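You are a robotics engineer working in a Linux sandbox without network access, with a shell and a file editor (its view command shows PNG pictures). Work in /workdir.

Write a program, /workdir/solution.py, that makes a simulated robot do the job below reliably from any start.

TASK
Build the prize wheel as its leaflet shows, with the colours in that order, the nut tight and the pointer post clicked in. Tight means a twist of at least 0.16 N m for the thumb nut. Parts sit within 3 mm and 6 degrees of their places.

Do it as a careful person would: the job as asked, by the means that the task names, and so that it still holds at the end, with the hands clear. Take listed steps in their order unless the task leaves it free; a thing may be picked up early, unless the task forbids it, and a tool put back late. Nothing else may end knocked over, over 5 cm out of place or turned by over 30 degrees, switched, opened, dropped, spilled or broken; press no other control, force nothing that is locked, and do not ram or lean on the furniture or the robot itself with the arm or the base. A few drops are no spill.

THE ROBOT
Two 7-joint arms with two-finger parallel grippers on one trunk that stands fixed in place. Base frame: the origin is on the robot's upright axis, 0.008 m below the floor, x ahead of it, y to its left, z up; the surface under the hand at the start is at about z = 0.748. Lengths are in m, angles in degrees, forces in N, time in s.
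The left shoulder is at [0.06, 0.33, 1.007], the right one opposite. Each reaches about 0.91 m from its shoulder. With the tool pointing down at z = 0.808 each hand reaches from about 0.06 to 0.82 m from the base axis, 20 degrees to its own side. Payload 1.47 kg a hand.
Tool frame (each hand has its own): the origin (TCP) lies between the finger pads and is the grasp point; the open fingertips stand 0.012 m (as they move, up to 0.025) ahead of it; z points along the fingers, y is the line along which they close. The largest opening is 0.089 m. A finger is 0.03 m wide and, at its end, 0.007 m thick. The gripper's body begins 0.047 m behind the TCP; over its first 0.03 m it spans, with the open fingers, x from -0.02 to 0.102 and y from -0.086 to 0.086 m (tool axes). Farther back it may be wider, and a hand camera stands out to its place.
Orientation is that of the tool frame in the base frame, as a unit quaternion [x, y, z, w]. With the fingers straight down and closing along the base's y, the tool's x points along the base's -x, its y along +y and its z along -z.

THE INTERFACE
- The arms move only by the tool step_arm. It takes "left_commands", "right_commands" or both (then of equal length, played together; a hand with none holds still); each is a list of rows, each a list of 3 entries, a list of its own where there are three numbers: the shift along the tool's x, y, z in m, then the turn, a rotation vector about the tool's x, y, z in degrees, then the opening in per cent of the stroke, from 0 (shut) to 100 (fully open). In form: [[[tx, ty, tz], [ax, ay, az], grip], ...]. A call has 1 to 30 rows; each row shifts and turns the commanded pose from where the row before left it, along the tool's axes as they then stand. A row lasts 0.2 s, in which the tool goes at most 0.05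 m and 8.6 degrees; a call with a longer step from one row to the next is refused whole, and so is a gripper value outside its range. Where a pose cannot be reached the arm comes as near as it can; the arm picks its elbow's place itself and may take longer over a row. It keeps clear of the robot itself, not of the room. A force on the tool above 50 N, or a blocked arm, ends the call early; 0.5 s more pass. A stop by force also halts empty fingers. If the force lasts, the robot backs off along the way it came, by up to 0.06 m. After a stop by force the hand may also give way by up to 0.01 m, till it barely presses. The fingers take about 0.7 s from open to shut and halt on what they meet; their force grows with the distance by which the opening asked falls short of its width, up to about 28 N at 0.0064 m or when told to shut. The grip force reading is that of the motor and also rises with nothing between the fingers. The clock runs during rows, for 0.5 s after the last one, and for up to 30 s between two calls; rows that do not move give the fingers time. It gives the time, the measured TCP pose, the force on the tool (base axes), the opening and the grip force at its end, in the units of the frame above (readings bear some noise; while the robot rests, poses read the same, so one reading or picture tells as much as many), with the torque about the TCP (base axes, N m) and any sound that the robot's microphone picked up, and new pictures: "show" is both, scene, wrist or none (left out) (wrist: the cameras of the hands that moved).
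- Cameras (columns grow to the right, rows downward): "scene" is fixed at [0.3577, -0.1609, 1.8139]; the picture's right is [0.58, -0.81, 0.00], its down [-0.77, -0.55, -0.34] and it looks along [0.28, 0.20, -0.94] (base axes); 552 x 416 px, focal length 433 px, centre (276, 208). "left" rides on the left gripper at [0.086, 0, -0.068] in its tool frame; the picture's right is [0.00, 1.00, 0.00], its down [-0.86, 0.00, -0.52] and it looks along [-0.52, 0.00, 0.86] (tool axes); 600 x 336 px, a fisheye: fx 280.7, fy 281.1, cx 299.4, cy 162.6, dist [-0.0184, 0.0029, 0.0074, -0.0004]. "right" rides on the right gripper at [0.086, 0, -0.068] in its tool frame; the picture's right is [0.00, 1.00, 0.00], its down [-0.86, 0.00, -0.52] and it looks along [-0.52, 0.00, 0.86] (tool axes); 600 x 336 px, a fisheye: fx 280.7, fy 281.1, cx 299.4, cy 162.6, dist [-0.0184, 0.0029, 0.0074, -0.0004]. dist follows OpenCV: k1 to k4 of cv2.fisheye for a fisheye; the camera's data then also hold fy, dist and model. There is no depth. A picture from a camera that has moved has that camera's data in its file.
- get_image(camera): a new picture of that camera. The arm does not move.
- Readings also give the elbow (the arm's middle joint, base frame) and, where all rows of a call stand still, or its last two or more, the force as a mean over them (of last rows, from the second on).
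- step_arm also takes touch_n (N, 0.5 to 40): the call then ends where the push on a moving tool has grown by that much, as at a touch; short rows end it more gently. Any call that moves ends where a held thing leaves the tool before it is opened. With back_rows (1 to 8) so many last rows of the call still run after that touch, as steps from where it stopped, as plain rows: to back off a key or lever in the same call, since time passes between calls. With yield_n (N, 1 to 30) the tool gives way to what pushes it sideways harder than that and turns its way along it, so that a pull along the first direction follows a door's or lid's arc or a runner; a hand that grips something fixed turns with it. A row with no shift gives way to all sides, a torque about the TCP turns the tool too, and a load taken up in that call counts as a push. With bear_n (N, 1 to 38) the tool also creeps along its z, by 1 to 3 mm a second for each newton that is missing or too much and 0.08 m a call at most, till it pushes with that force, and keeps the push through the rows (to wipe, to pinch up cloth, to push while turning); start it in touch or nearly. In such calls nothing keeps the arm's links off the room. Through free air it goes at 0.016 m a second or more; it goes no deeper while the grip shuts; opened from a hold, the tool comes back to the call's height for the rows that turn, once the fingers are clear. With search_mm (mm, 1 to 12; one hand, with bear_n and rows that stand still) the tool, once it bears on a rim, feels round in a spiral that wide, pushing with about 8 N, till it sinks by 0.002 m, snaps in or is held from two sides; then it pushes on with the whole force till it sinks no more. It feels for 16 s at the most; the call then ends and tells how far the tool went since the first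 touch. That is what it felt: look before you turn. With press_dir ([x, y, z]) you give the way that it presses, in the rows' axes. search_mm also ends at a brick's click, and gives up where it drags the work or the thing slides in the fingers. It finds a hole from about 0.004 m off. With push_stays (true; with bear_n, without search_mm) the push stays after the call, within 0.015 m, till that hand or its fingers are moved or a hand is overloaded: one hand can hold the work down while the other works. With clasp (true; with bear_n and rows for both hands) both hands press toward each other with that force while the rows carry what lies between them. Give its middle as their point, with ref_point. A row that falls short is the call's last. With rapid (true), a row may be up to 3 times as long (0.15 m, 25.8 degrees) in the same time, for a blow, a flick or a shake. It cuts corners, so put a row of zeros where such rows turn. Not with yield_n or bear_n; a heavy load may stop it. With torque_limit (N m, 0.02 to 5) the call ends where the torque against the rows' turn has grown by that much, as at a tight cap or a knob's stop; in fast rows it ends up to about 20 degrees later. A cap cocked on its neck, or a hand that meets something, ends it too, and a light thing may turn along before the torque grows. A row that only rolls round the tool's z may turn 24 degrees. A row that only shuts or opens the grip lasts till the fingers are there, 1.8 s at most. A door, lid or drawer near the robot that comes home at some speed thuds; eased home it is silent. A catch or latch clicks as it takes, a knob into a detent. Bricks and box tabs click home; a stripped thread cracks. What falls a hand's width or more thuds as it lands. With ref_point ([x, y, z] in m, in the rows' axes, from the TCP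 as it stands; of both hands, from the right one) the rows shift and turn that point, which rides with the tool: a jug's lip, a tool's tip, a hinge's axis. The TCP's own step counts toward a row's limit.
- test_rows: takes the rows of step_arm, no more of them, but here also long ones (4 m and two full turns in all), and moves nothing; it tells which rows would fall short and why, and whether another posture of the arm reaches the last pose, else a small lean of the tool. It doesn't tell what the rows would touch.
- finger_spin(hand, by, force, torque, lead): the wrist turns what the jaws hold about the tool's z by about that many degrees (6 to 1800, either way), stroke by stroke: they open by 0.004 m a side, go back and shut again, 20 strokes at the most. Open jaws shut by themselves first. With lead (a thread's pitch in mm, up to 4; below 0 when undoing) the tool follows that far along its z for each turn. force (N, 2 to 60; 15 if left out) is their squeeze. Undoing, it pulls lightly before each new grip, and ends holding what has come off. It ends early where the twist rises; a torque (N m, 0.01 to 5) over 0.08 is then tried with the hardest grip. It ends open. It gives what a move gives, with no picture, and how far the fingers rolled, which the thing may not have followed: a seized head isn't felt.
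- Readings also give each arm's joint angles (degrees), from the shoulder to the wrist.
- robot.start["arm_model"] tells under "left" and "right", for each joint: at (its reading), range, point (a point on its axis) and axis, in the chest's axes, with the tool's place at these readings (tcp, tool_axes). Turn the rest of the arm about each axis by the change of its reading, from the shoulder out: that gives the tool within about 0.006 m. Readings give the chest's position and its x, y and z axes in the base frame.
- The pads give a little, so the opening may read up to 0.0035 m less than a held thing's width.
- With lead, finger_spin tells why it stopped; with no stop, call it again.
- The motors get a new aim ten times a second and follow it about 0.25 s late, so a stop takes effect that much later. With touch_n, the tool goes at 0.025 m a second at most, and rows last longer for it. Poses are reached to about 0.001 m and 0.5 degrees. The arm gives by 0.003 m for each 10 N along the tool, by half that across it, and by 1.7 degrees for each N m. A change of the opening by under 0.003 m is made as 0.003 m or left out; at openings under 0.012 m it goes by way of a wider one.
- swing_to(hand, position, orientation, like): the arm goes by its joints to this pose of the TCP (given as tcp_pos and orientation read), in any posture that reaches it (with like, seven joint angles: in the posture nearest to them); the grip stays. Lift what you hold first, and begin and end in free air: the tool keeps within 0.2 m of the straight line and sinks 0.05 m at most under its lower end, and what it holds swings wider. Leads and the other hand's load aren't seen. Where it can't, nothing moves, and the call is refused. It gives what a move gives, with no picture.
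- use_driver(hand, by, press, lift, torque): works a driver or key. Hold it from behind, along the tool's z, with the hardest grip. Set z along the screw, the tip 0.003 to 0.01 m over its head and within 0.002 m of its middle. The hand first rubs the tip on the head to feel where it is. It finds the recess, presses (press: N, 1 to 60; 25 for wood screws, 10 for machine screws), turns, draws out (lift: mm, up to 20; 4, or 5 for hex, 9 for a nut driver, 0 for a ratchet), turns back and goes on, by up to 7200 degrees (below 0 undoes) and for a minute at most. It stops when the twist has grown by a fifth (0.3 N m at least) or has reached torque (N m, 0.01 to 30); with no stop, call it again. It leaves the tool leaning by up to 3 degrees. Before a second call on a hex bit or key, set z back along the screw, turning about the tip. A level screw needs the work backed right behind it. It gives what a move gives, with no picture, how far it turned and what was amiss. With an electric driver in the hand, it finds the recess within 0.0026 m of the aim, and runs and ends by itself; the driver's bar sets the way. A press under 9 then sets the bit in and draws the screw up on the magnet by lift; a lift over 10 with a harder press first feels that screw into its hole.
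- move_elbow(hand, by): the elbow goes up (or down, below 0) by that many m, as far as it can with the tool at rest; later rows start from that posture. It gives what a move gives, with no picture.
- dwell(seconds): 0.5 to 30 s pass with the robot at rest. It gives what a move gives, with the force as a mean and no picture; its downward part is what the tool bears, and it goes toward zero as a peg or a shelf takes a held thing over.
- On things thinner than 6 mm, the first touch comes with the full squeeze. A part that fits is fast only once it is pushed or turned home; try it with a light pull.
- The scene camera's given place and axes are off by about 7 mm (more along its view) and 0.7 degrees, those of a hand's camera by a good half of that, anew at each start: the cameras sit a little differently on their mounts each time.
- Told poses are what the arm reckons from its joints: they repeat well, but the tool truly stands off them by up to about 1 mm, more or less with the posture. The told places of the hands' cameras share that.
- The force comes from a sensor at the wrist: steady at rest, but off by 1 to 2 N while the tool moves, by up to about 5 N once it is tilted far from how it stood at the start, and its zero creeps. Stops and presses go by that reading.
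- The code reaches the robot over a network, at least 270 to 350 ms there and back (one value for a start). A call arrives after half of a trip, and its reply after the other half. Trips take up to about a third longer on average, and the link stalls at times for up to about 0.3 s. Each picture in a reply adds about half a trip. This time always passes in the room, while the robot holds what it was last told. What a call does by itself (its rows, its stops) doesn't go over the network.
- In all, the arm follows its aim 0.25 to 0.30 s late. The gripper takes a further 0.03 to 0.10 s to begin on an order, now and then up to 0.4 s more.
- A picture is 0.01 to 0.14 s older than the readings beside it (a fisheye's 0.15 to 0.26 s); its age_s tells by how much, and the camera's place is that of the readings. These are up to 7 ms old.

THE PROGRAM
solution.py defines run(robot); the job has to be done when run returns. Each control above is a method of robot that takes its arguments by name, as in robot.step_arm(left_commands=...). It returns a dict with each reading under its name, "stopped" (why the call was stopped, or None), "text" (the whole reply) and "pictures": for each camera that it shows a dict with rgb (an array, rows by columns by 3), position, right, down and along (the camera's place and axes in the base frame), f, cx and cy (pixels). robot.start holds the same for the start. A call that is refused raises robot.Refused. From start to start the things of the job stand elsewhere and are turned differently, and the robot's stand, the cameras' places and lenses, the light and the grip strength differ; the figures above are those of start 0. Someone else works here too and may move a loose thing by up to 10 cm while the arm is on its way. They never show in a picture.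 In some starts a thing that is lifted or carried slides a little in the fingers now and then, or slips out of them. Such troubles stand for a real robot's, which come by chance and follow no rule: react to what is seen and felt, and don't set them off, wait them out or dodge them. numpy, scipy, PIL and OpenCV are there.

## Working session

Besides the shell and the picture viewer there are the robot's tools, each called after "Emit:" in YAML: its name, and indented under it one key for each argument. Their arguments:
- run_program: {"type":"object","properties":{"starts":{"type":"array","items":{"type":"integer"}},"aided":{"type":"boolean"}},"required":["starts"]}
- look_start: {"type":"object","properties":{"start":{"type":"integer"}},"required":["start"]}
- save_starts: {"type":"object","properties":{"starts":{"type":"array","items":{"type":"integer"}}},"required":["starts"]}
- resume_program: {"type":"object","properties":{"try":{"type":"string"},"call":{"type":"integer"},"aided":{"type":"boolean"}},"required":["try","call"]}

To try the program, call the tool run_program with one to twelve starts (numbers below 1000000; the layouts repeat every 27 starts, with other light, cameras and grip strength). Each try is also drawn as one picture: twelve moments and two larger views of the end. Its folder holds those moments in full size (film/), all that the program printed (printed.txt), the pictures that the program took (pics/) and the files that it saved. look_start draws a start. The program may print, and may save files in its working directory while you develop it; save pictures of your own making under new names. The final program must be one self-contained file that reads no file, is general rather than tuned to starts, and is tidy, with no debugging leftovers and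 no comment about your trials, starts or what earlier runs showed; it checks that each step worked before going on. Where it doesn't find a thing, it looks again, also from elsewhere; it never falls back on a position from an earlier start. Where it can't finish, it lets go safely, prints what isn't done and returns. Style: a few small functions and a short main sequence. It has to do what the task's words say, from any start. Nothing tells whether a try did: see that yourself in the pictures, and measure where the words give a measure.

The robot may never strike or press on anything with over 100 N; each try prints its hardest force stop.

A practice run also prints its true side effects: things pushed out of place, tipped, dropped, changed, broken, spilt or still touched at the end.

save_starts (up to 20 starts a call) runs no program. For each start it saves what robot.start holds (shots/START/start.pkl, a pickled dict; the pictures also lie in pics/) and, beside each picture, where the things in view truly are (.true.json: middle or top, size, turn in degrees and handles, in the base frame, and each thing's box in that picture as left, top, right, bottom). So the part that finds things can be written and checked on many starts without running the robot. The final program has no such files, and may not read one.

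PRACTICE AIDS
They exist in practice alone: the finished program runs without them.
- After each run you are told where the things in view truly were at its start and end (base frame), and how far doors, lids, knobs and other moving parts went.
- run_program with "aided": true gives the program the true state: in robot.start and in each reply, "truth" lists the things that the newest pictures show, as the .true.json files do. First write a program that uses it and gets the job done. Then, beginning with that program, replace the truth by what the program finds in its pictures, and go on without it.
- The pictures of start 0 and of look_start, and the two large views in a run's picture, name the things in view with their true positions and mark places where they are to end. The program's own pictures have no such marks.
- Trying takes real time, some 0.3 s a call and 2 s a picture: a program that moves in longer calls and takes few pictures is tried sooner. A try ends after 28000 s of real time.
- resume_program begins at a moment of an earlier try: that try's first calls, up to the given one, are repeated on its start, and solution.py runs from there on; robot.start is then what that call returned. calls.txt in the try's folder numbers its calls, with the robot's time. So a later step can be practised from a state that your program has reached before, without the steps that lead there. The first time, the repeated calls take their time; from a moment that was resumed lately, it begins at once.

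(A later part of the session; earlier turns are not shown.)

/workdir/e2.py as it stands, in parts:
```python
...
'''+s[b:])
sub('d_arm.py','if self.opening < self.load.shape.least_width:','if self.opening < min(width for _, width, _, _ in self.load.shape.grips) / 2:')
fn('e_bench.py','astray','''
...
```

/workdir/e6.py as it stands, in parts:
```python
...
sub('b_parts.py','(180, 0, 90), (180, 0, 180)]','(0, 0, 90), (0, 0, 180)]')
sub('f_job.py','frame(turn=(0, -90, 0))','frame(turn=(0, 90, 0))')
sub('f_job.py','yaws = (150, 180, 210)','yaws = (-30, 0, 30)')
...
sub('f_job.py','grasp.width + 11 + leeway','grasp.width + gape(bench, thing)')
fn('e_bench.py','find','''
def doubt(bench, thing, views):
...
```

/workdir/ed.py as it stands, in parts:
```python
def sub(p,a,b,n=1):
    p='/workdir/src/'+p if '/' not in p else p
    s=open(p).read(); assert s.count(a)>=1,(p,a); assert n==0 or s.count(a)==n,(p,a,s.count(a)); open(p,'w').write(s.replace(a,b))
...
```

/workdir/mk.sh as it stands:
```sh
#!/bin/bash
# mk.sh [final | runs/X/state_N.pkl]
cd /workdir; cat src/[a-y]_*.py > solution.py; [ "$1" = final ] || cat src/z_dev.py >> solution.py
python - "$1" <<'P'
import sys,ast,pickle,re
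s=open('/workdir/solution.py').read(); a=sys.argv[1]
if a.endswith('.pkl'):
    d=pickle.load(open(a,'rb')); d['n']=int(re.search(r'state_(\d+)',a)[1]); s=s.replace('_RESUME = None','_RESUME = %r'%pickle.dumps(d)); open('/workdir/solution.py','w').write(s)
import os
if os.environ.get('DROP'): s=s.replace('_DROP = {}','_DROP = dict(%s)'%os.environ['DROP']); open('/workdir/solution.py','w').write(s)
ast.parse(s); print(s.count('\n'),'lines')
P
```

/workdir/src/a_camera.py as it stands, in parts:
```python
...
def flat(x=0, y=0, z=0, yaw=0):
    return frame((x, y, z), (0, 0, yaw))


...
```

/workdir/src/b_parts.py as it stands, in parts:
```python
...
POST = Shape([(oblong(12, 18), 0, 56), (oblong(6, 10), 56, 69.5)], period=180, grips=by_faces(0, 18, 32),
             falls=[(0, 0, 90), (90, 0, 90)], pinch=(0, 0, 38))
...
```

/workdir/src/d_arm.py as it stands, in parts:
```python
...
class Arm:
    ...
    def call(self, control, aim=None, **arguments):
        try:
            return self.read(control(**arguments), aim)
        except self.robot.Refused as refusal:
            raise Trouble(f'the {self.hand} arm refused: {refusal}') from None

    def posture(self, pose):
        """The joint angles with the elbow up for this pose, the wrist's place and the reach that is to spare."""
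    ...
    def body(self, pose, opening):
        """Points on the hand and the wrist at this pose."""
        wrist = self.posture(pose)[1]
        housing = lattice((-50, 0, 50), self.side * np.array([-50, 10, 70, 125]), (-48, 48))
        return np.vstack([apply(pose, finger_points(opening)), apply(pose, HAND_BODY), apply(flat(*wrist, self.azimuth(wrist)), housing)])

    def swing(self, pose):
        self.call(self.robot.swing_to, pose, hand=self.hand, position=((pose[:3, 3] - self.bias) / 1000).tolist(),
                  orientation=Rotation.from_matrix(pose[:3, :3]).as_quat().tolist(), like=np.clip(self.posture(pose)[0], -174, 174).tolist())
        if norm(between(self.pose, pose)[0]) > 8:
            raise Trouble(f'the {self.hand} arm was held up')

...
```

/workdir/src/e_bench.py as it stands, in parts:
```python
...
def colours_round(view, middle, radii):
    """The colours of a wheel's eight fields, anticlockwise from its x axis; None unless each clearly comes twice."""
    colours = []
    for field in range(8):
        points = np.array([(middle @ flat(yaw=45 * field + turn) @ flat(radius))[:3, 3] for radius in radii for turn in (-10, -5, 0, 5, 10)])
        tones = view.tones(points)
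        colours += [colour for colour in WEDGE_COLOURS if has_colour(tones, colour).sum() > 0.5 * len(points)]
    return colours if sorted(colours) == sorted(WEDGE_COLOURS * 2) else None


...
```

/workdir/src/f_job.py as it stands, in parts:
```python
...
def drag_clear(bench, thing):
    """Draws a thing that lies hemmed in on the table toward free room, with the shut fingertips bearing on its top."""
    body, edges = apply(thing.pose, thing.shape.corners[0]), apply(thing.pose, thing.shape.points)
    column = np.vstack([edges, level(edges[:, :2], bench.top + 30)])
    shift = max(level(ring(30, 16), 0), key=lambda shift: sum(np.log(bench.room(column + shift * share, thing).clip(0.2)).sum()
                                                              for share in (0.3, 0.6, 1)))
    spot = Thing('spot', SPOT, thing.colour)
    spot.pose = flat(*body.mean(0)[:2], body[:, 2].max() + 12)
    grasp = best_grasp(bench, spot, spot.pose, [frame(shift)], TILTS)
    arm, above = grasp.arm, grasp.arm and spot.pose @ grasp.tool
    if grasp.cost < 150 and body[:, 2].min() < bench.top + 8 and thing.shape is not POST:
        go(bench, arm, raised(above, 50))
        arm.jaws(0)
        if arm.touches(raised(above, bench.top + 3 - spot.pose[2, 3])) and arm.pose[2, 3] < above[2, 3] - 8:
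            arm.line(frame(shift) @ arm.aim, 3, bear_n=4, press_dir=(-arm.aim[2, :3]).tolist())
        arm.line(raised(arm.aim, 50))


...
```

```bash
cd /workdir && cat src/z_dev.py && cat ed.py lint.py lg.sh && python lint.py
```

```text
# ================= development only =================
import pickle, time, traceback, os
np.set_printoptions(suppress=True, precision=1, linewidth=220)
_D = dict(n=0, t=0, truth=[], log=None, bench=None, img={}, depth=0)
def LOG(*a):
    if _D['log'] is None: _D['log'] = open('log.txt', 'w')
    __import__('builtins').print(*a, file=_D['log'], flush=True)
class _Robot:
    def __init__(s, r): s.r = r; s.start = r.start; s.Refused = r.Refused
    def __getattr__(s, name):
        def call(**kw):
            _D['n'] += 1
            hand = kw.get('hand') or ('left' if 'left_commands' in kw else 'right')
            opts = {k: v for k, v in kw.items() if k not in ('hand', 'left_commands', 'right_commands', 'position', 'orientation', 'like', 'press_dir')}
            try: r = getattr(s.r, name)(**kw)
            except s.Refused as e:
                LOG('   #', _D['n'], name, hand, 'REFUSED', e, kw); raise
            _D['pics'] = _D.get('pics', 0) + len(r.get('pictures') or ())
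            if r.get('truth'): _D['truth'] = r['truth']
            if 'time_s' not in r: return r
            ex = [l[:150] for l in r['text'].split('\n') if l and not l.startswith(('left_', 'right_', 'chest', 'time_s', 'picture', 'truth')) and 'joints allow' not in l]
            LOG('   #', _D['n'], r['time_s'], name[:5], hand[0], len(kw.get(hand + '_commands', [])) or '', opts or '', np.array(r[hand + '_tcp_pos']) * 1000, 'F', r[hand + '_ft_force'], 'Tz', r[hand + '_wrist_torque'][2], 'w', round(r[hand + '_grip_width'] * 1000, 1),
                np.int32(r[hand + '_joint angles']) if name == 'swing_to' else '', ex or '')
            if any('heard' in l and 'snap' not in l for l in ex): print('#', _D['n'], [l for l in ex if 'heard' in l])
            return r
        return call
def _true(thing):
    best = None
    for t in _D['truth']:
        n = t['name']
        if not all(w in n for w in thing.name.split()) or (thing.name == 'pointer' and 'post' in n): continue
        c = np.array(t['centre']) * 1000; p = flat(c[0], c[1], t['foot_top_z'][0] * 1000, t['yaw'] + 90)
        p = p @ (flat(-30.3) if 'foot' in n else flat(28.8) if 'wedge' in n else flat(yaw=180) @ flat(-20.3) if n == 'red pointer' else flat())
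        if best is None or apart(p, thing.pose) < best[0]: best = apart(p, thing.pose), p, t
    if best is None: return ''
    return f"err {(thing.pose - best[1])[:3, 3]} {wrap(yaw_of(thing.pose) - yaw_of(best[1]), thing.shape.period or .01):.1f} tilt {best[2]['tilt']}"
_view_init = View.__init__
def _vi(self, picture, arm):
    _view_init(self, picture, arm); self.state = dict(mount=arm.mount.copy(), bias=arm.bias.copy(), pose=arm.pose, opening=arm.opening, hand=arm.hand, lens={k: v for k, v in picture.items() if k != 'rgb'})
View.__init__ = _vi
_fit = fit
def fit(views, things, spread, others=(), pivot=None, **kw):
    if len(views) == 1 and _D['bench']:
        b = _D['bench']; _D.setdefault('fits', []).append(dict(n=_D['n'], pic=_D['pics'], arm=views[0].state, things=[b.things.index(t) for t in things], poses=[t.pose for t in b.things],
                                                               spread=spread, others=[b.things.index(t) for t in others], pivot=pivot, truth=_D['truth'], top=b.top))
    p0 = things[0].pose; pv = p0 if pivot is None else pivot
    q = _fit(views, things, spread, others, pivot, **kw)
    if 'quiet' in _D:
        _D['quiet'].append((round(float(q), 2), [things[0].upright, *things[0].upright.fallen].index(things[0].shape), round(p0[2, 3] - _D['bench'].top))); return q
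    LOG('  fit', things[0].name, len(things), round(q, 2), *between(pv, things[0].pose @ inv(p0) @ pv), 'at', things[0].pose[:3, 3], round(yaw_of(things[0].pose), 1), _true(things[0]) if len(views) == 1 else '', views[0].mount.round(2).tolist() if kw else '')
    if len(views) == 1:
        v = views[0]; key = _D['n']
        if key not in _D['img']:
            img = ((v.lens['rgb'][..., ::-1] / 255.) ** .75 * 255).astype(np.uint8); img[v.clear == 0] = img[v.clear == 0] * (1, .7, .7)
            _D['img'] = {key: cv2.resize(img, None, fx=2, fy=2, interpolation=cv2.INTER_CUBIC)}; col = (255, 0, 255)
        else: col = (255, 255, 0)
        img = _D['img'][key]
        for u in (v.project(visible_edges(v, things, others)[0]) + .5) * 2 - .5: cv2.circle(img, (int(round(u[0])), int(round(u[1]))), 1, col, -1)
        cv2.imwrite(f'fit_{key:03d}.jpg', img[::-1, ::-1][:, 200:1000])
    return q
_find = find
def find(b, thing, plan, *a, **kw):
    views = plan.views
    if not kw.get('dropped'): return _find(b, thing, plan, *a)
    _D.setdefault('fits', []).append(dict(seek=1, n=_D['n'], pic=_D['pics'], arm=views[-1].state, views=[v.state for v in views], things=[b.things.index(thing)], poses=[t.pose for t in b.things],
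        truth=_D['truth'], top=b.top, axes=b.axes, hw=b.half_width, tones=[a.table_tone for a in b.arms], built=[b.things.index(t) for t in b.built]))
    _D['quiet'] = []; r = _find(b, thing, plan, *a, **kw); q = _D.pop('quiet')
    LOG('  FIND', thing.name, r, 'shape', [thing.upright, *thing.upright.fallen].index(thing.shape), *([] if thing.pose is None else [thing.pose[:3, 3] - (0, 0, b.top), round(yaw_of(thing.pose)), 'lean', round(np.degrees(np.arccos(min(thing.pose[2, 2], 1)))), _true(thing)]), sorted(q)[::-1][:4])
    ims = []
    for v in views[-2:] if thing.pose is not None else []:
        img = cv2.resize(((v.lens['rgb'][..., ::-1] / 255.) ** .75 * 255).astype(np.uint8), None, fx=2, fy=2, interpolation=cv2.INTER_CUBIC)
        for u in (v.project(visible_edges(v, [thing], b.others())[0]) + .5) * 2 - .5: cv2.circle(img, (int(round(u[0])), int(round(u[1]))), 1, (255, 0, 255), -1)
        ims.append(cv2.getRectSubPix(img, (300, 300), tuple(map(float, np.clip(2 * v.project(thing.pose[:3, 3]), 150, (1050, 520)))))[::-1, ::-1])
    if ims: cv2.imwrite(f"seek_{_D['n']:03d}.jpg", np.hstack(ims))
    return r
_best_place = Plan.best_place
def _bp(self, shape, colour, *a):
    r = _best_place(self, shape, colour, *a); 'quiet' in _D or LOG('  place', colour, round(shape.radius), round(float(r[0]), 2), r[1][:3, 3], round(yaw_of(r[1]))); return r
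Plan.best_place = _bp
def _wrap(name):
    f = globals()[name]
    def g(*a, **k):
        what = ' '.join(x.name if isinstance(x, Thing) else x.hand for x in a if isinstance(x, (Thing, Arm)))
        t = time.process_time(); LOG('>', name, what)
        if isinstance(a[0], Bench): _D['bench'] = a[0]
        if name == 'assemble': _save(a[0])
        try: r = f(*a, **k)
        except Trouble as e:
            if not getattr(e, 'said', 0): e.said = 1; LOG('! TROUBLE', name, what, e); _DROP or print('#', _D['n'], end=' ')
            raise
        if name == 'read_leaflet': _D['colours'] = r
        if isinstance(r, Grasp): LOG('<', name, what, round(r.cost, 1), r.arm and (r.arm.hand, round(bearing_of(r.tool[:, 1]) + 90), round(bearing_of((-r.tool[2, 2], r.tool[2, 0])))), 'cpu', round(time.process_time() - t, 1))
        elif isinstance(r, (bool, np.bool_, float, str)) or name == 'read_leaflet': LOG('<', name, what, r)
        return r
    globals()[name] = g
def _save(b):
    pickle.dump(dict(colours=_D.get('colours'), top=b.top, axes=b.axes, hw=b.half_width, clutter=np.int16(b.clutter.data[b.beyond(level(b.clutter.data, 0)) < 160]), poses=[t.pose for t in b.things], built=[b.things.index(t) for t in b.built],
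                     arms=[(a.mount, a.bias, a.table_tone) for a in b.arms]), open(f"state_{_D['n']:03d}.pkl", 'wb'))
for _n in 'survey feel_table calibrate read_leaflet assemble fetch best_grasp locate seek take_hold set_down bring slide_on lay_in screw_on click_in check_seat let_go review set_wheel_straight turn_wheel lift relay_grasp drag_clear'.split(): _wrap(_n)
_DROP = {}
if _DROP:
    _print = print
    def print(*a, **k):
        if not (a[0] == 'Mishap:' and 'slipped' in str(a[1])): _print(_D['n'], *a, **k)
    _rng = np.random.default_rng(int(time.time() * 1000) % 2 ** 31); _swing = Arm.swing; _left = {}
    def _dropswing(self, pose):
        t = self.load; far = apart(self.aim, pose)
        if t and _left.setdefault(t, _DROP.get(t.name.split()[-1], 0)) > 0 and (_rng.random() < .35 or apart(pose, _D['bench'].foot.pose) < (135 if t.name[:2] == 'po' else 100)):
            if _DROP.get('high'): pose = raised(pose, _DROP['high']); self.line(raised(self.aim, _DROP['high']))
            if _DROP.get('flip') and t.upright in (WEDGE, POINTER, NUT):
                pose = raised(self.aim, _D['bench'].top + 62 - t.pose[2, 3]); self.line(pose); a = _rng.uniform(-50, 50) + self.azimuth(pose[:3, 3])
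                pose = about(flat(*pose[:3, 3], a), (0, 0, 0, 0, -_rng.uniform(40, 55) + bearing_of((-pose[2, 2], pose[2, 0])), 0)) @ pose; self.line(pose)
            _left[t] -= 1; shift, turn = between(self.aim, pose); n = int(max(norm(shift) / 24, norm(turn) / 7, 2)) + 1; k = int(_rng.integers(0, n)); w = self.opening
            ps = [self.aim @ frame(shift * s, turn * s) for s in np.linspace(0, 1, n + 1)]; ps += [ps[-1]] * 2
            rows = [[(a / 1000).tolist(), b.tolist(), (w + 12) / .888 if i >= k else 0] for i, (a, b) in enumerate(between(p, q) for p, q in zip(ps, ps[1:]))]
            self.load = None; self.call(self.robot.step_arm, pose, **{self.hand + '_commands': rows}); t.pose = pose @ self.hold
            self.jaws(FULL_OPENING); self.line(stand_off(self.aim, 50)); v = self.view(); cv2.imwrite(f"drop_{_D['n']:03d}.jpg", v.lens['rgb'][..., ::-1])
            LOG('DROP', t.name, k, n, 'h', round(t.pose[2, 3] - _D['bench'].top), _true(t)); self.line(pose); self.load = t; self.jaws(0)
        _swing(self, pose)
    Arm.swing = _dropswing
    if _DROP.get('skip'):
        _asm = assemble; _seek = seek
        def seek(b, t):
            _left[t.name] = _left.get(t.name, 0) + 1
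            if _left[t.name] > 7: raise KeyError(t.name)
            _seek(b, t)
        def assemble(b, t, *a, **k):
            _left[t.name] = 0
            try: _asm(b, t, *a, **k)
            except (Trouble, KeyError) as e: print('SKIP', t.name); LOG('SKIP', t.name); let_go(b)
_RESUME = None
if _RESUME:
    _S = pickle.loads(_RESUME); _todo = _S['built'][1:]; _assemble = assemble
    def survey(b):
        b.top, b.axes, b.half_width = _S['top'], _S['axes'], _S['hw']; b.clutter = KDTree(_S['clutter']) if 'clutter' in _S else None
        for t, p in zip(b.things, _S['poses']): t.pose = p
        for a, v in zip(b.arms, _S['arms']): a.mount, a.bias, a.table_tone = v
        _D['n'] = _S['n']
    def read_leaflet(b): return _S.get('colours') or ['red', 'yellow', 'blue', 'green'] * 2
    def assemble(b, *a, **k):
        if _todo: b.built.append(b.things[_todo.pop(0)])
        else: _assemble(b, *a, **k)
_run = run
def run(robot):
    try: _run(_Robot(robot))
    except Exception: LOG(traceback.format_exc()); print(traceback.format_exc()[-700:])
    pickle.dump(_D.get('fits'), open('fits.pkl', 'wb'))
    print('calls', _D['n'], 'cpu', round(time.process_time()))
def sub(p,a,b,n=1):
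    p='/workdir/src/'+p if '/' not in p else p
    s=open(p).read(); assert s.count(a)>=1,(p,a); assert n==0 or s.count(a)==n,(p,a,s.count(a)); open(p,'w').write(s.replace(a,b))
def fn(p,name,new,indent=''):
    import re
    p='/workdir/src/'+p; s=open(p).read(); a=s.index(indent+'def '+name+'('); 
    m=re.search(r'\n\n\n' if not indent else r'\n\n(?=    def |\n)|\n\Z',s[a:]); b=a+m.start() if m else len(s)-1
    open(p,'w').write(s[:a]+new.strip('\n')+s[b:])
import ast,builtins,inspect,glob
src=''.join(open(f).read() for f in sorted(glob.glob('/workdir/src/[a-y]_*.py'))); G={}; exec(src,G); T=ast.parse(src)
for f in ast.walk(T):
    if isinstance(f,ast.Call) and isinstance(f.func,ast.Name) and inspect.isfunction(G.get(f.func.id)) and not any(isinstance(a,ast.Starred) for a in f.args):
        try: inspect.signature(G[f.func.id]).bind(*f.args,**{k.arg:0 for k in f.keywords if k.arg})
        except TypeError as e: print('CALL',f.lineno,f.func.id,e)
for f in T.body:
    st={n.id for n in ast.walk(f) if isinstance(n,ast.Name) and isinstance(n.ctx,ast.Store)}|{n.arg for n in ast.walk(f) if isinstance(n,ast.arg)}|{n.name for n in ast.walk(f) if isinstance(n,(ast.FunctionDef,ast.ExceptHandler))}
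    for n in ast.walk(f):
        if isinstance(n,ast.Name) and n.id not in st and n.id not in G and not hasattr(builtins,n.id): print('UNDEF',n.lineno,n.id)
used={n.id for n in ast.walk(T) if isinstance(n,ast.Name) and isinstance(n.ctx,ast.Load)}|{n.attr for n in ast.walk(T) if isinstance(n,ast.Attribute) and isinstance(n.ctx,ast.Load)}
print('unused',({n.name for n in ast.walk(T) if isinstance(n,ast.FunctionDef)}|set(G)|{n.attr for n in ast.walk(T) if isinstance(n,ast.Attribute)})-used-{'__builtins__','run','__init__','__doc__'})
print('long',[i+1 for i,l in enumerate(src.split('\n')) if len(l)>140])
#!/bin/bash
# lg.sh run from [to]
L=$(ls -d /workdir/runs/$1/ | tail -1)log.txt
sed -n "/$2/,/${3:-ZZZZ}/p" $L | grep -v "^   #.* swing [lr] .*\] *$\|^> \|  place" | sed 's/; the commanded pose.*//; s/; the comm.*//; s/the force on the tool changed by as much as was asked/TOUCH/; s/ (\(left\|right\) hand)//; s/the \(left\|right\) tool went since the first touch/went/; s/ step_//; s/stopped in //; s/^   //' | tr -d "'{}\"" | tr -s ' ' | cut -c1-${W:-190}
unused set()
long [475, 857]
```

```bash
cd /workdir && python - <<'E'
from ed import *
sub('f_job.py',"""    arm, above = grasp.arm, grasp.arm and spot.pose @ grasp.tool
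    if grasp.cost < 150 and body[:, 2].min() < bench.top + 8 and thing.shape is not POST:
""","""    if grasp.cost < 150 and body[:, 2].min() < bench.top + 8 and thing.shape is not POST:
        arm, above = grasp.arm, spot.pose @ grasp.tool
""")
sub('d_arm.py',"""        self.call(self.robot.swing_to, pose, hand=self.hand, position=((pose[:3, 3] - self.bias) / 1000).tolist(),
                  orientation=Rotation.from_matrix(pose[:3, :3]).as_quat().tolist(), like=np.clip(self.posture(pose)[0], -174, 174).tolist())
""","""        self.call(self.robot.swing_to, pose, hand=self.hand, like=np.clip(self.posture(pose)[0], -174, 174).tolist(),
                  position=((pose[:3, 3] - self.bias) / 1000).tolist(), orientation=Rotation.from_matrix(pose[:3, :3]).as_quat().tolist())
""")
sub('e_bench.py',"""        points = np.array([(middle @ flat(yaw=45 * field + turn) @ flat(radius))[:3, 3] for radius in radii for turn in (-10, -5, 0, 5, 10)])
""","""        turns = 45 * field + np.arange(-10, 11, 5)
        points = np.array([(middle @ flat(yaw=turn) @ flat(radius))[:3, 3] for radius in radii for turn in turns])
""")
E
python lint.py; ./mk.sh
```

```text
unused set()
long []
1427 lines
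```

Emit:
run_program:
  starts: [27,28,29,30,31,32]

```text
start 27: the program ran to its end; ended at 1030 s after 418 calls; force stops 0; side effects: none; picture: runs/030_start27/film.png
truly, at the start (base frame, m): spindle foot middle [0.64, -0.068, 0.783], turned -93.0 degrees; thrust bearing middle [0.664, 0.139, 0.753], turned -163.0 degrees; ribbed disc middle [0.433, -0.308, 0.762], turned -92.0 degrees; red prize wedge middle [0.547, 0.088, 0.761], turned -103.0 degrees; yellow prize wedge middle [0.376, 0.072, 0.761], turned -106.0 degrees; blue prize wedge middle [0.449, 0.213, 0.761], turned 175.0 degrees; green prize wedge middle [0.766, 0.387, 0.761], turned 53.0 degrees; red prize wedge middle [0.877, 0.259, 0.761], turned 175.0 degrees; yellow prize wedge middle [0.566, 0.288, 0.761], turned 85.0 degrees; blue prize wedge middle [0.691, 0.262, 0.761], turned -111.0 degrees; green prize wedge middle [0.388, 0.347, 0.761], turned 73.0 degrees; hub cover middle [0.743, 0.061, 0.757], turned -18.0 degrees; red pointer middle [0.728, -0.359, 0.756], turned -22.0 degrees; thumb nut middle [0.666, 0.067, 0.756], turned 179.0 degrees; pointer post middle [0.739, -0.183, 0.787], turned -93.0 degrees
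truly, at the end (base frame, m): spindle foot middle [0.639, -0.068, 0.783], turned -93.0 degrees; ribbed disc middle [0.609, -0.067, 0.788], turned -92.0 degrees; red prize wedge middle [0.67, -0.068, 0.792], turned -92.0 degrees; yellow prize wedge middle [0.654, -0.024, 0.792], turned -47.0 degrees; blue prize wedge middle [0.611, -0.005, 0.792], turned -2.0 degrees; green prize wedge middle [0.568, -0.022, 0.792], turned 43.0 degrees; red prize wedge middle [0.548, -0.065, 0.792], turned 89.0 degrees; yellow prize wedge middle [0.566, -0.108, 0.792], turned 133.0 degrees; blue prize wedge middle [0.608, -0.128, 0.792], turned 179.0 degrees; green prize wedge middle [0.651, -0.111, 0.792], turned -137.0 degrees; hub cover middle [0.609, -0.067, 0.796], turned -20.0 degrees; red pointer middle [0.715, -0.071, 0.82], turned -92.0 degrees; thumb nut middle [0.609, -0.066, 0.814], turned 18.0 degrees; pointer post middle [0.736, -0.072, 0.791], turned -93.0 degrees; blue plug middle [0.387, 0.532, 0.754], turned 177.0 degrees; red plug middle [0.475, 0.532, 0.755], turned 177.0 degrees
# 367 Mishap: the fingers missed the pointer
calls 418 cpu 88

start 28: the program ran to its end; ended at 1134 s after 449 calls; force stops 0; side effects: none; picture: runs/030_start28/film.png
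truly, at the start (base frame, m): spindle foot middle [0.665, -0.13, 0.773], turned -90.0 degrees; thrust bearing middle [0.777, -0.001, 0.743], turned -116.0 degrees; ribbed disc middle [0.601, -0.361, 0.752], turned -84.0 degrees; red prize wedge middle [0.678, 0.1, 0.751], turned 90.0 degrees; yellow prize wedge middle [0.612, 0.285, 0.751], turned -178.0 degrees; blue prize wedge middle [0.512, 0.012, 0.751], turned -102.0 degrees; green prize wedge middle [0.724, 0.276, 0.751], turned 96.0 degrees; red prize wedge middle [0.644, 0.013, 0.751], turned -99.0 degrees; yellow prize wedge middle [0.393, 0.28, 0.751], turned -96.0 degrees; blue prize wedge middle [0.574, 0.171, 0.751], turned -76.0 degrees; green prize wedge middle [0.428, 0.122, 0.751], turned -65.0 degrees; hub cover middle [0.771, 0.147, 0.747], turned -26.0 degrees; red pointer middle [0.758, -0.417, 0.746], turned -160.0 degrees; thumb nut middle [0.85, 0.174, 0.746], turned 71.0 degrees; pointer post middle [0.771, -0.239, 0.777], turned -90.0 degrees
truly, at the end (base frame, m): spindle foot middle [0.664, -0.13, 0.773], turned -89.0 degrees; ribbed disc middle [0.634, -0.131, 0.778], turned -89.0 degrees; red prize wedge middle [0.573, -0.132, 0.782], turned 91.0 degrees; yellow prize wedge middle [0.676, -0.087, 0.782], turned -44.0 degrees; blue prize wedge middle [0.633, -0.071, 0.782], turned 1.0 degrees; green prize wedge middle [0.677, -0.173, 0.782], turned -134.0 degrees; red prize wedge middle [0.695, -0.13, 0.782], turned -89.0 degrees; yellow prize wedge middle [0.591, -0.176, 0.782], turned 136.0 degrees; blue prize wedge middle [0.635, -0.192, 0.782], turned -179.0 degrees; green prize wedge middle [0.59, -0.089, 0.782], turned 46.0 degrees; hub cover middle [0.634, -0.131, 0.786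], turned -25.0 degrees; red pointer middle [0.74, -0.13, 0.81], turned -89.0 degrees; thumb nut middle [0.634, -0.131, 0.804], turned -157.0 degrees; pointer post middle [0.761, -0.129, 0.781], turned -89.0 degrees; blue plug middle [0.38, 0.455, 0.744], turned -180.0 degrees; yellow plug middle [0.424, 0.523, 0.745], turned -180.0 degrees
# 136 Mishap: the yellow wedge slipped out
# 200 Mishap: the green wedge slipped out
calls 449 cpu 89

start 29: the program ran to its end; ended at 1109 s after 455 calls; force stops 0; side effects: none; picture: runs/030_start29/film.png
truly, at the start (base frame, m): spindle foot middle [0.662, -0.101, 0.768], turned -92.0 degrees; thrust bearing middle [0.771, 0.002, 0.738], turned 87.0 degrees; ribbed disc middle [0.515, -0.326, 0.746], turned 104.0 degrees; red prize wedge middle [0.674, 0.18, 0.745], turned -77.0 degrees; yellow prize wedge middle [0.459, -0.083, 0.745], turned -73.0 degrees; blue prize wedge middle [0.519, 0.082, 0.745], turned -105.0 degrees; green prize wedge middle [0.694, 0.342, 0.745], turned 166.0 degrees; red prize wedge middle [0.64, 0.078, 0.745], turned -97.0 degrees; yellow prize wedge middle [0.399, 0.209, 0.745], turned -145.0 degrees; blue prize wedge middle [0.891, 0.237, 0.745], turned -18.0 degrees; green prize wedge middle [0.563, 0.184, 0.745], turned -9.0 degrees; hub cover middle [0.786, 0.067, 0.742], turned 89.0 degrees; red pointer middle [0.748, -0.393, 0.741], turned 74.0 degrees; thumb nut middle [0.607, 0.296, 0.741], turned 160.0 degrees; pointer post middle [0.762, -0.215, 0.771], turned -92.0 degrees; blue plug middle [0.406, 0.497, 0.739], turned 178.0 degrees
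truly, at the end (base frame, m): spindle foot middle [0.662, -0.101, 0.768], turned -92.0 degrees; ribbed disc middle [0.632, -0.1, 0.772], turned 133.0 degrees; red prize wedge middle [0.571, -0.098, 0.776], turned 88.0 degrees; yellow prize wedge middle [0.675, -0.058, 0.776], turned -47.0 degrees; blue prize wedge middle [0.633, -0.039, 0.776], turned -2.0 degrees; green prize wedge middle [0.674, -0.144, 0.776], turned -137.0 degrees; red prize wedge middle [0.693, -0.101, 0.776], turned -92.0 degrees; yellow prize wedge middle [0.587, -0.142, 0.776], turned 133.0 degrees; blue prize wedge middle [0.63, -0.16, 0.776], turned 179.0 degrees; green prize wedge middle [0.59, -0.055, 0.776], turned 44.0 degrees; hub cover middle [0.631, -0.099, 0.781], turned 87.0 degrees; red pointer middle [0.738, -0.104, 0.805], turned -92.0 degrees; thumb nut middle [0.631, -0.099, 0.799], turned -59.0 degrees; pointer post middle [0.758, -0.105, 0.775], turned -93.0 degrees; blue plug middle [0.406, 0.497, 0.739], turned 178.0 degrees; yellow plug middle [0.453, 0.564, 0.74], turned 178.0 degrees
# 73 Mishap: the fingers missed the bearing
calls 455 cpu 75

start 30: the program ran to its end; ended at 321 s after 126 calls; force stops 0; side effects: none; picture: runs/030_start30/film.png
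truly, at the start (base frame, m): spindle foot middle [0.67, 0.035, 0.785], turned -91.0 degrees; thrust bearing middle [0.766, 0.226, 0.755], turned -169.0 degrees; ribbed disc middle [0.54, -0.216, 0.763], turned -169.0 degrees; red prize wedge middle [0.684, 0.282, 0.762], turned 92.0 degrees; yellow prize wedge middle [0.44, 0.324, 0.762], turned 164.0 degrees; blue prize wedge middle [0.382, 0.107, 0.762], turned -98.0 degrees; green prize wedge middle [0.882, 0.267, 0.762], turned 129.0 degrees; red prize wedge middle [0.638, 0.174, 0.762], turned -93.0 degrees; yellow prize wedge middle [0.525, 0.487, 0.762], turned 57.0 degrees; blue prize wedge middle [0.736, 0.394, 0.762], turned 103.0 degrees; green prize wedge middle [0.525, 0.209, 0.762], turned 76.0 degrees; hub cover middle [0.494, 0.1, 0.759], turned 178.0 degrees; red pointer middle [0.703, -0.228, 0.758], turned -159.0 degrees; thumb nut middle [0.556, 0.332, 0.758], turned -33.0 degrees; pointer post middle [0.773, -0.076, 0.788], turned -91.0 degrees
truly, at the end (base frame, m): spindle foot middle [0.67, 0.035, 0.785], turned -91.0 degrees; thrust bearing middle [0.766, 0.226, 0.755], turned -169.0 degrees; ribbed disc middle [0.54, -0.216, 0.763], turned -169.0 degrees; red prize wedge middle [0.684, 0.282, 0.762], turned 92.0 degrees; yellow prize wedge middle [0.44, 0.324, 0.762], turned 164.0 degrees; blue prize wedge middle [0.382, 0.107, 0.762], turned -98.0 degrees; green prize wedge middle [0.882, 0.267, 0.762], turned 129.0 degrees; red prize wedge middle [0.638, 0.174, 0.762], turned -93.0 degrees; yellow prize wedge middle [0.525, 0.487, 0.762], turned 57.0 degrees; blue prize wedge middle [0.736, 0.394, 0.762], turned 103.0 degrees; green prize wedge middle [0.525, 0.209, 0.762],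 turned 76.0 degrees; hub cover middle [0.494, 0.1, 0.759], turned 178.0 degrees; red pointer middle [0.703, -0.228, 0.758], turned -159.0 degrees; thumb nut middle [0.556, 0.332, 0.758], turned -33.0 degrees; pointer post middle [0.773, -0.076, 0.788], turned -91.0 degrees; blue plug middle [0.396, 0.625, 0.756], turned 179.0 degrees
# 124 Not done: the cover is nowhere to be seen. Still loose: disc, red wedge, yellow wedge, green wedge, blue wedge, red wedge, yellow wedge, green wedge, blue wedge, cover, post, pointer, bearing, nut.
calls 126 cpu 84

start 31: the program ran to its end; ended at 1083 s after 430 calls; force stops 0; side effects: none; picture: runs/030_start31/film.png
truly, at the start (base frame, m): spindle foot middle [0.674, -0.187, 0.78], turned -95.0 degrees; thrust bearing middle [0.759, -0.055, 0.75], turned 99.0 degrees; ribbed disc middle [0.483, -0.409, 0.759], turned -96.0 degrees; red prize wedge middle [0.696, 0.034, 0.758], turned 93.0 degrees; yellow prize wedge middle [0.505, 0.079, 0.758], turned -94.0 degrees; blue prize wedge middle [0.588, -0.03, 0.758], turned -95.0 degrees; green prize wedge middle [0.718, 0.229, 0.758], turned 148.0 degrees; red prize wedge middle [0.467, -0.177, 0.758], turned -101.0 degrees; yellow prize wedge middle [0.515, 0.237, 0.758], turned 71.0 degrees; blue prize wedge middle [0.715, 0.121, 0.758], turned -95.0 degrees; green prize wedge middle [0.594, 0.05, 0.758], turned 85.0 degrees; hub cover middle [0.878, 0.133, 0.754], turned 17.0 degrees; red pointer middle [0.697, -0.365, 0.753], turned 5.0 degrees; thumb nut middle [0.675, -0.052, 0.753], turned -73.0 degrees; pointer post middle [0.77, -0.305, 0.784], turned -95.0 degrees; blue plug middle [0.442, 0.42, 0.751], turned 175.0 degrees
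truly, at the end (base frame, m): spindle foot middle [0.674, -0.187, 0.78], turned -95.0 degrees; ribbed disc middle [0.644, -0.185, 0.785], turned -94.0 degrees; red prize wedge middle [0.583, -0.18, 0.789], turned 86.0 degrees; yellow prize wedge middle [0.69, -0.145, 0.789], turned -49.0 degrees; blue prize wedge middle [0.649, -0.124, 0.789], turned -4.0 degrees; green prize wedge middle [0.684, -0.231, 0.789], turned -139.0 degrees; red prize wedge middle [0.705, -0.189, 0.789], turned -94.0 degrees; yellow prize wedge middle [0.598, -0.225, 0.789], turned 131.0 degrees; blue prize wedge middle [0.64, -0.246, 0.789], turned 176.0 degrees; green prize wedge middle [0.604, -0.138, 0.789], turned 41.0 degrees; hub cover middle [0.644, -0.185, 0.793], turned -18.0 degrees; red pointer middle [0.75, -0.194, 0.817], turned -95.0 degrees; thumb nut middle [0.644, -0.185, 0.811], turned 8.0 degrees; pointer post middle [0.771, -0.195, 0.788], turned -95.0 degrees; blue plug middle [0.442, 0.42, 0.751], turned 175.0 degrees; yellow plug middle [0.491, 0.485, 0.752], turned 175.0 degrees
# 114 Mishap: the fingers missed the disc
# 237 Mishap: the yellow wedge slipped out
calls 430 cpu 93

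start 32: the program ran to its end; ended at 1017 s after 396 calls; force stops 0; side effects: none; picture: runs/030_start32/film.png
truly, at the start (base frame, m): spindle foot middle [0.615, -0.015, 0.783], turned -90.0 degrees; thrust bearing middle [0.728, 0.092, 0.753], turned 80.0 degrees; ribbed disc middle [0.553, -0.233, 0.762], turned -2.0 degrees; red prize wedge middle [0.63, 0.215, 0.761], turned 90.0 degrees; yellow prize wedge middle [0.397, 0.129, 0.761], turned 163.0 degrees; blue prize wedge middle [0.516, 0.449, 0.761], turned 160.0 degrees; green prize wedge middle [0.646, 0.397, 0.761], turned 89.0 degrees; red prize wedge middle [0.649, 0.128, 0.761], turned -91.0 degrees; yellow prize wedge middle [0.533, 0.337, 0.761], turned -177.0 degrees; blue prize wedge middle [0.63, 0.295, 0.761], turned -90.0 degrees; green prize wedge middle [0.521, 0.16, 0.761], turned 64.0 degrees; hub cover middle [0.729, 0.212, 0.757], turned 84.0 degrees; red pointer middle [0.718, -0.221, 0.756], turned -7.0 degrees; thumb nut middle [0.778, 0.293, 0.756], turned 70.0 degrees; pointer post middle [0.72, -0.125, 0.787], turned -90.0 degrees; red plug middle [0.423, 0.576, 0.755], turned 180.0 degrees
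truly, at the end (base frame, m): spindle foot middle [0.615, -0.016, 0.783], turned -91.0 degrees; ribbed disc middle [0.584, -0.015, 0.788], turned 0.0 degrees; red prize wedge middle [0.524, -0.015, 0.792], turned 90.0 degrees; yellow prize wedge middle [0.627, 0.027, 0.792], turned -45.0 degrees; blue prize wedge middle [0.584, -0.077, 0.792], turned 180.0 degrees; green prize wedge middle [0.626, -0.058, 0.792], turned -135.0 degrees; red prize wedge middle [0.645, -0.016, 0.792], turned -90.0 degrees; yellow prize wedge middle [0.541, -0.058, 0.792], turned 135.0 degrees; blue prize wedge middle [0.585, 0.045, 0.792], turned 0.0 degrees; green prize wedge middle [0.542, 0.027, 0.792], turned 45.0 degrees; hub cover middle [0.585, -0.015, 0.796], turned 83.0 degrees; red pointer middle [0.691, -0.016, 0.82], turned -92.0 degrees; thumb nut middle [0.584, -0.015, 0.814], turned -150.0 degrees; pointer post middle [0.711, -0.017, 0.791], turned -91.0 degrees; blue plug middle [0.335, 0.572, 0.754], turned 180.0 degrees; red plug middle [0.423, 0.576, 0.755], turned 180.0 degrees
# 136 Mishap: the fingers missed the yellow wedge
calls 396 cpu 77
```

```bash
cd /workdir && grep -n "place\|fit\|FIND\|^>\|TROUBLE" runs/030_start30/log.txt | cut -c1-150 | sed -n 1,120p; ls runs/030_start30 runs/030_start30/pics | head -80
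```

```text
1:> survey 
21:  place black 140 0.89 [640.  36. 745.] 0
22:  fit foot 1 0.42 [ 2.3 -0.6  0. ] [ 0.  0. -1.] at [642.3  35.4 745. ] -1.0  
23:  place white 105 0.83 [ 538. -208.  745.] 0
24:  fit disc 1 0.29 [-0.3 -1.4  0. ] [ 0.   0.  11.1] at [ 537.7 -209.4  745. ] 11.1  
25:  place paper 233 0.38 [934. -38. 745.] -2
26:  fit leaflet 1 0.52 [-3.   8.9  0. ] [0.  0.  0.7] at [931.3 -29.  745. ] -1.3  
27:  place red 70 0.88 [656. 286. 745.] 180
28:  fit red wedge 1 0.5 [0.2 0.8 0. ] [0.  0.  2.1] at [655.8 285.2 745. ] -177.9  
29:  place yellow 70 0.93 [430. 302. 745.] -108
30:  fit yellow wedge 1 0.49 [ 1.2 -3.4  0. ] [0.  0.  0.7] at [426.4 301.9 745. ] -107.3  
31:  place green 70 0.88 [862. 252. 745.] -138
32:  fit green wedge 1 0.52 [-1.8 -0.6  0. ] [ 0.   0.  -3.4] at [862.9 253.7 745. ] -141.4  
33:  place blue 70 0.91 [708. 394. 745.] -168
34:  fit blue wedge 1 0.54 [-1.8 -0.9  0. ] [0.  0.  0.6] at [709.6 395.3 745. ] -167.4  
35:  place red 70 0.85 [668. 174. 745.] -6
36:  fit red wedge 1 0.4 [-1.5  0.9  0. ] [0.  0.  3.3] at [666.6 175.1 745. ] -2.7  
37:  place yellow 70 0.89 [500. 508. 745.] 150
38:  fit yellow wedge 1 0.55 [ 1.7 -3.5  0. ] [ 0.   0.  -2.1] at [500.3 511.9 745. ] 147.9  
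39:  place green 70 0.82 [498. 218. 745.] 168
40:  fit green wedge 1 0.36 [ 6.  -4.5  0. ] [ 0.   0.  -1.5] at [493.  223.6 745. ] 166.5  
41:  place blue 70 0.87 [410. 106. 745.] -6
42:  fit blue wedge 1 0.4 [-0.3 -1.7  0. ] [ 0.   0.  -1.2] at [409.6 104.3 745. ] -7.2  
43:  place yellow 26 0.29 [494. 102. 745.] 0
44:  place wood 45 0.75 [772. -68. 745.] 0
45:  fit holder 1 0.48 [-0.2 -0.9  0. ] [ 0.   0.  -0.9] at [771.8 -68.9 745. ] -0.9  
46:  place red 52 0.87 [ 710. -240.  745.] 114
47:  fit pointer 1 0.41 [-1.1  1.3  0. ] [ 0.   0.  -2.9] at [ 709.2 -241.5  745. ] 111.1  
48:  place steel 20 0.49 [488.  98. 745.] 0
49:  place black 14 0.86 [556. 338. 745.] 0
50:  fit nut 1 0.5 [-3.5  0.1  0. ] [0. 0. 0.] at [552.5 338.1 745. ] 0.0  
51:> feel_table right
60:> calibrate right
73:  fit foot 1 0.67 [-3.2  0.4  0. ] [0.  0.  0.2] at [639.1  35.9 750.1] -0.7  [3.71, 1.19, -4.53, 0.21, 0.2, 0.32]
74:> feel_table left
87:> calibrate left
99:  fit foot 1 0.73 [ 0.4 -0.3  0. ] [ 0.   0.  -0.1] at [639.5  35.7 750.1] -0.8  [1.13, 1.88, 3.19, 0.19, 0.22, 0.23]
100:  place white 105 0.84 [ 538.  -214.   750.1] 0
101:  fit disc 1 0.43 [ 1.  -0.8  0. ] [ 0.   0.  10.8] at [ 539.  -214.8  750.1] 10.8  
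102:  place paper 233 0.41 [932.  -40.  750.1] -2
103:  fit leaflet 1 0.77 [0.5 5.  0. ] [0.  0.  0.4] at [932.7 -35.1 750.1] -1.6  
104:  place red 70 0.87 [654.  282.  750.1] 180
105:  fit red wedge 1 0.8 [-0.4  0.4  0. ] [0.  0.  2.2] at [654.4 281.6 750.1] -177.8  
106:  place yellow 70 0.91 [432.  298.  750.1] -108
107:  fit yellow wedge 1 0.77 [ 0.8 -0.9  0. ] [0.  0.  1.7] at [430.9 297.5 750.1] -106.3  
108:  place green 70 0.88 [858.  250.  750.1] -144
109:  fit green wedge 1 0.69 [-1.   0.6  0. ] [0.  0.  2.3] at [859.2 250.1 750.1] -141.7  
110:  place blue 70 0.9 [706.  388.  750.1] -168
111:  fit blue wedge 1 0.72 [-2.  -0.9  0. ] [0.  0.  0.9] at [707.8 389.3 750.1] -167.1  
112:  place red 70 0.85 [666.  172.  750.1] -6
113:  fit red wedge 1 0.78 [0.1 1.2 0. ] [0.  0.  2.6] at [666.3 173.1 750.1] -3.4  
114:  place yellow 70 0.88 [500.  500.  750.1] 150
115:  fit yellow wedge 1 0.76 [ 1.6 -4.3  0. ] [ 0.   0.  -2.9] at [500.8 504.5 750.1] 147.1  
116:  place green 70 0.81 [498.  216.  750.1] 168
117:  fit green wedge 1 0.74 [ 1.4 -0.4  0. ] [ 0.   0.  -1.8] at [496.7 216.7 750.1] 166.2  
118:  place blue 70 0.86 [412.  106.  750.1] -6
119:  fit blue wedge 1 0.67 [-2.2 -2.4  0. ] [ 0.   0.  -1.5] at [409.6 103.8 750.1] -7.5  
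120:  place yellow 26 0.3 [494.  100.  750.1] 0
121:  place wood 45 0.79 [772.  -74.  750.1] 0
122:  fit holder 1 0.76 [ 0.4 -1.4  0. ] [ 0.   0.  -0.6] at [772.4 -75.4 750.1] -0.6  
123:  place red 52 0.86 [ 710.  -246.   750.1] 114
124:  fit pointer 1 0.63 [-0.5  0.8  0. ] [ 0.   0.  -3.3] at [ 709.5 -246.8  750.1] 110.7  
125:  place steel 20 0.49 [496.   92.  750.1] 0
126:  place black 14 0.91 [556.  334.  750.1] 0
127:  fit nut 1 0.7 [-0.3 -0.8  0. ] [0. 0. 0.] at [555.7 333.2 750.1] 0.0  
128:> seek cover
148:  FIND cover False shape 0 [(0.29, 1, 6), (0.26, 1, 34), (0.23, 1, 19), (0.22, 1, 20)]
168:  FIND cover True shape 0 [494.2  99.9   0. ] 0 lean 0  [(0.51, 0, 17), (0.51, 0, 17), (0.51, 0, 17), (0.51, 0, 16)]
174:  FIND cover False shape 0 [494.2  99.9   0. ] 0 lean 0  [(0.24, 1, 34)]
191:  FIND cover True shape 0 [494.   99.4   0. ] 0 lean 0  [(0.48, 0, 16), (0.48, 0, 6), (0.47, 0, 17), (0.45, 0, 0)]
197:  FIND cover False shape 0 [494.   99.4   0. ] 0 lean 0  [(0.28, 1, 34)]
198:! TROUBLE seek cover the cover is nowhere to be seen
199:> let_go 
200:> let_go 
runs/030_start30:
calls.txt
film
film.png
fits.pkl
log.txt
pics
printed.txt
seek_098.jpg
seek_103.jpg
seek_119.jpg
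seek_124.jpg
solution.py

runs/030_start30/pics:
000_left.json
000_left.png
000_right.json
000_right.png
000_scene.json
000_scene.png
008_left.json
008_left.png
010_left.json
010_left.png
013_left.json
013_left.png
019_right.json
019_right.png
022_right.json
022_right.png
024_right.json
024_right.png
039_right.json
039_right.png
042_right.json
042_right.png
044_right.json
044_right.png
047_right.json
047_right.png
050_right.json
050_right.png
068_left.json
068_left.png
071_left.json
071_left.png
073_left.json
073_left.png
076_left.json
076_left.png
078_left.json
078_left.png
086_right.json
086_right.png
088_right.json
088_right.png
090_right.json
090_right.png
096_left.json
096_left.png
098_left.json
098_left.png
101_left.json
101_left.png
107_right.json
107_right.png
109_right.json
109_right.png
112_right.json
112_right.png
119_left.json
119_left.png
121_left.json
121_left.png
123_left.json
123_left.png
127_left.json
127_left.png
129_left.json
```

```bash
cd /workdir && python - <<'E'
import cv2,numpy as np
p='runs/030_start30/pics/'
ims=[cv2.imread(p+n+'.png') for n in ('008_left','019_right','119_left','121_left')]
cv2.imwrite('v/a.png',np.vstack([np.hstack(ims[:2]),np.hstack(ims[2:])]))
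E
ls; ls shots | head -80 | tr '\n' ' '
```

```text
G.pkl
crop.py
dv.py
e1.py
e2.py
e3.py
e4.py
e5.py
e6.py
ed.py
fake.py
fh.py
fit2.py
fitgeo.py
geo.py
holds.py
last.sh
lay.py
lg.sh
lib0.py
lint.py
mk.sh
mont.py
o1.txt
pics
plan2.py
plan_test.py
runs
shots
sk.sh
solution.py
sq.py
src
src_bak1
src_bak2
src_bak3
start0
stats.py
t.py
t2.py
t3.py
t4.py
t5.py
t_cl.py
t_cl2.py
t_g.py
t_hold.py
t_hold2.py
t_post.py
t_r.py
t_seek.py
t_survey.py
t_wheel.py
tl.py
v
0 1 10 11 12 13 14 15 16 17 18 19 2 20 21 22 23 24 25 26 3 4 5 6 7 8 9 
```

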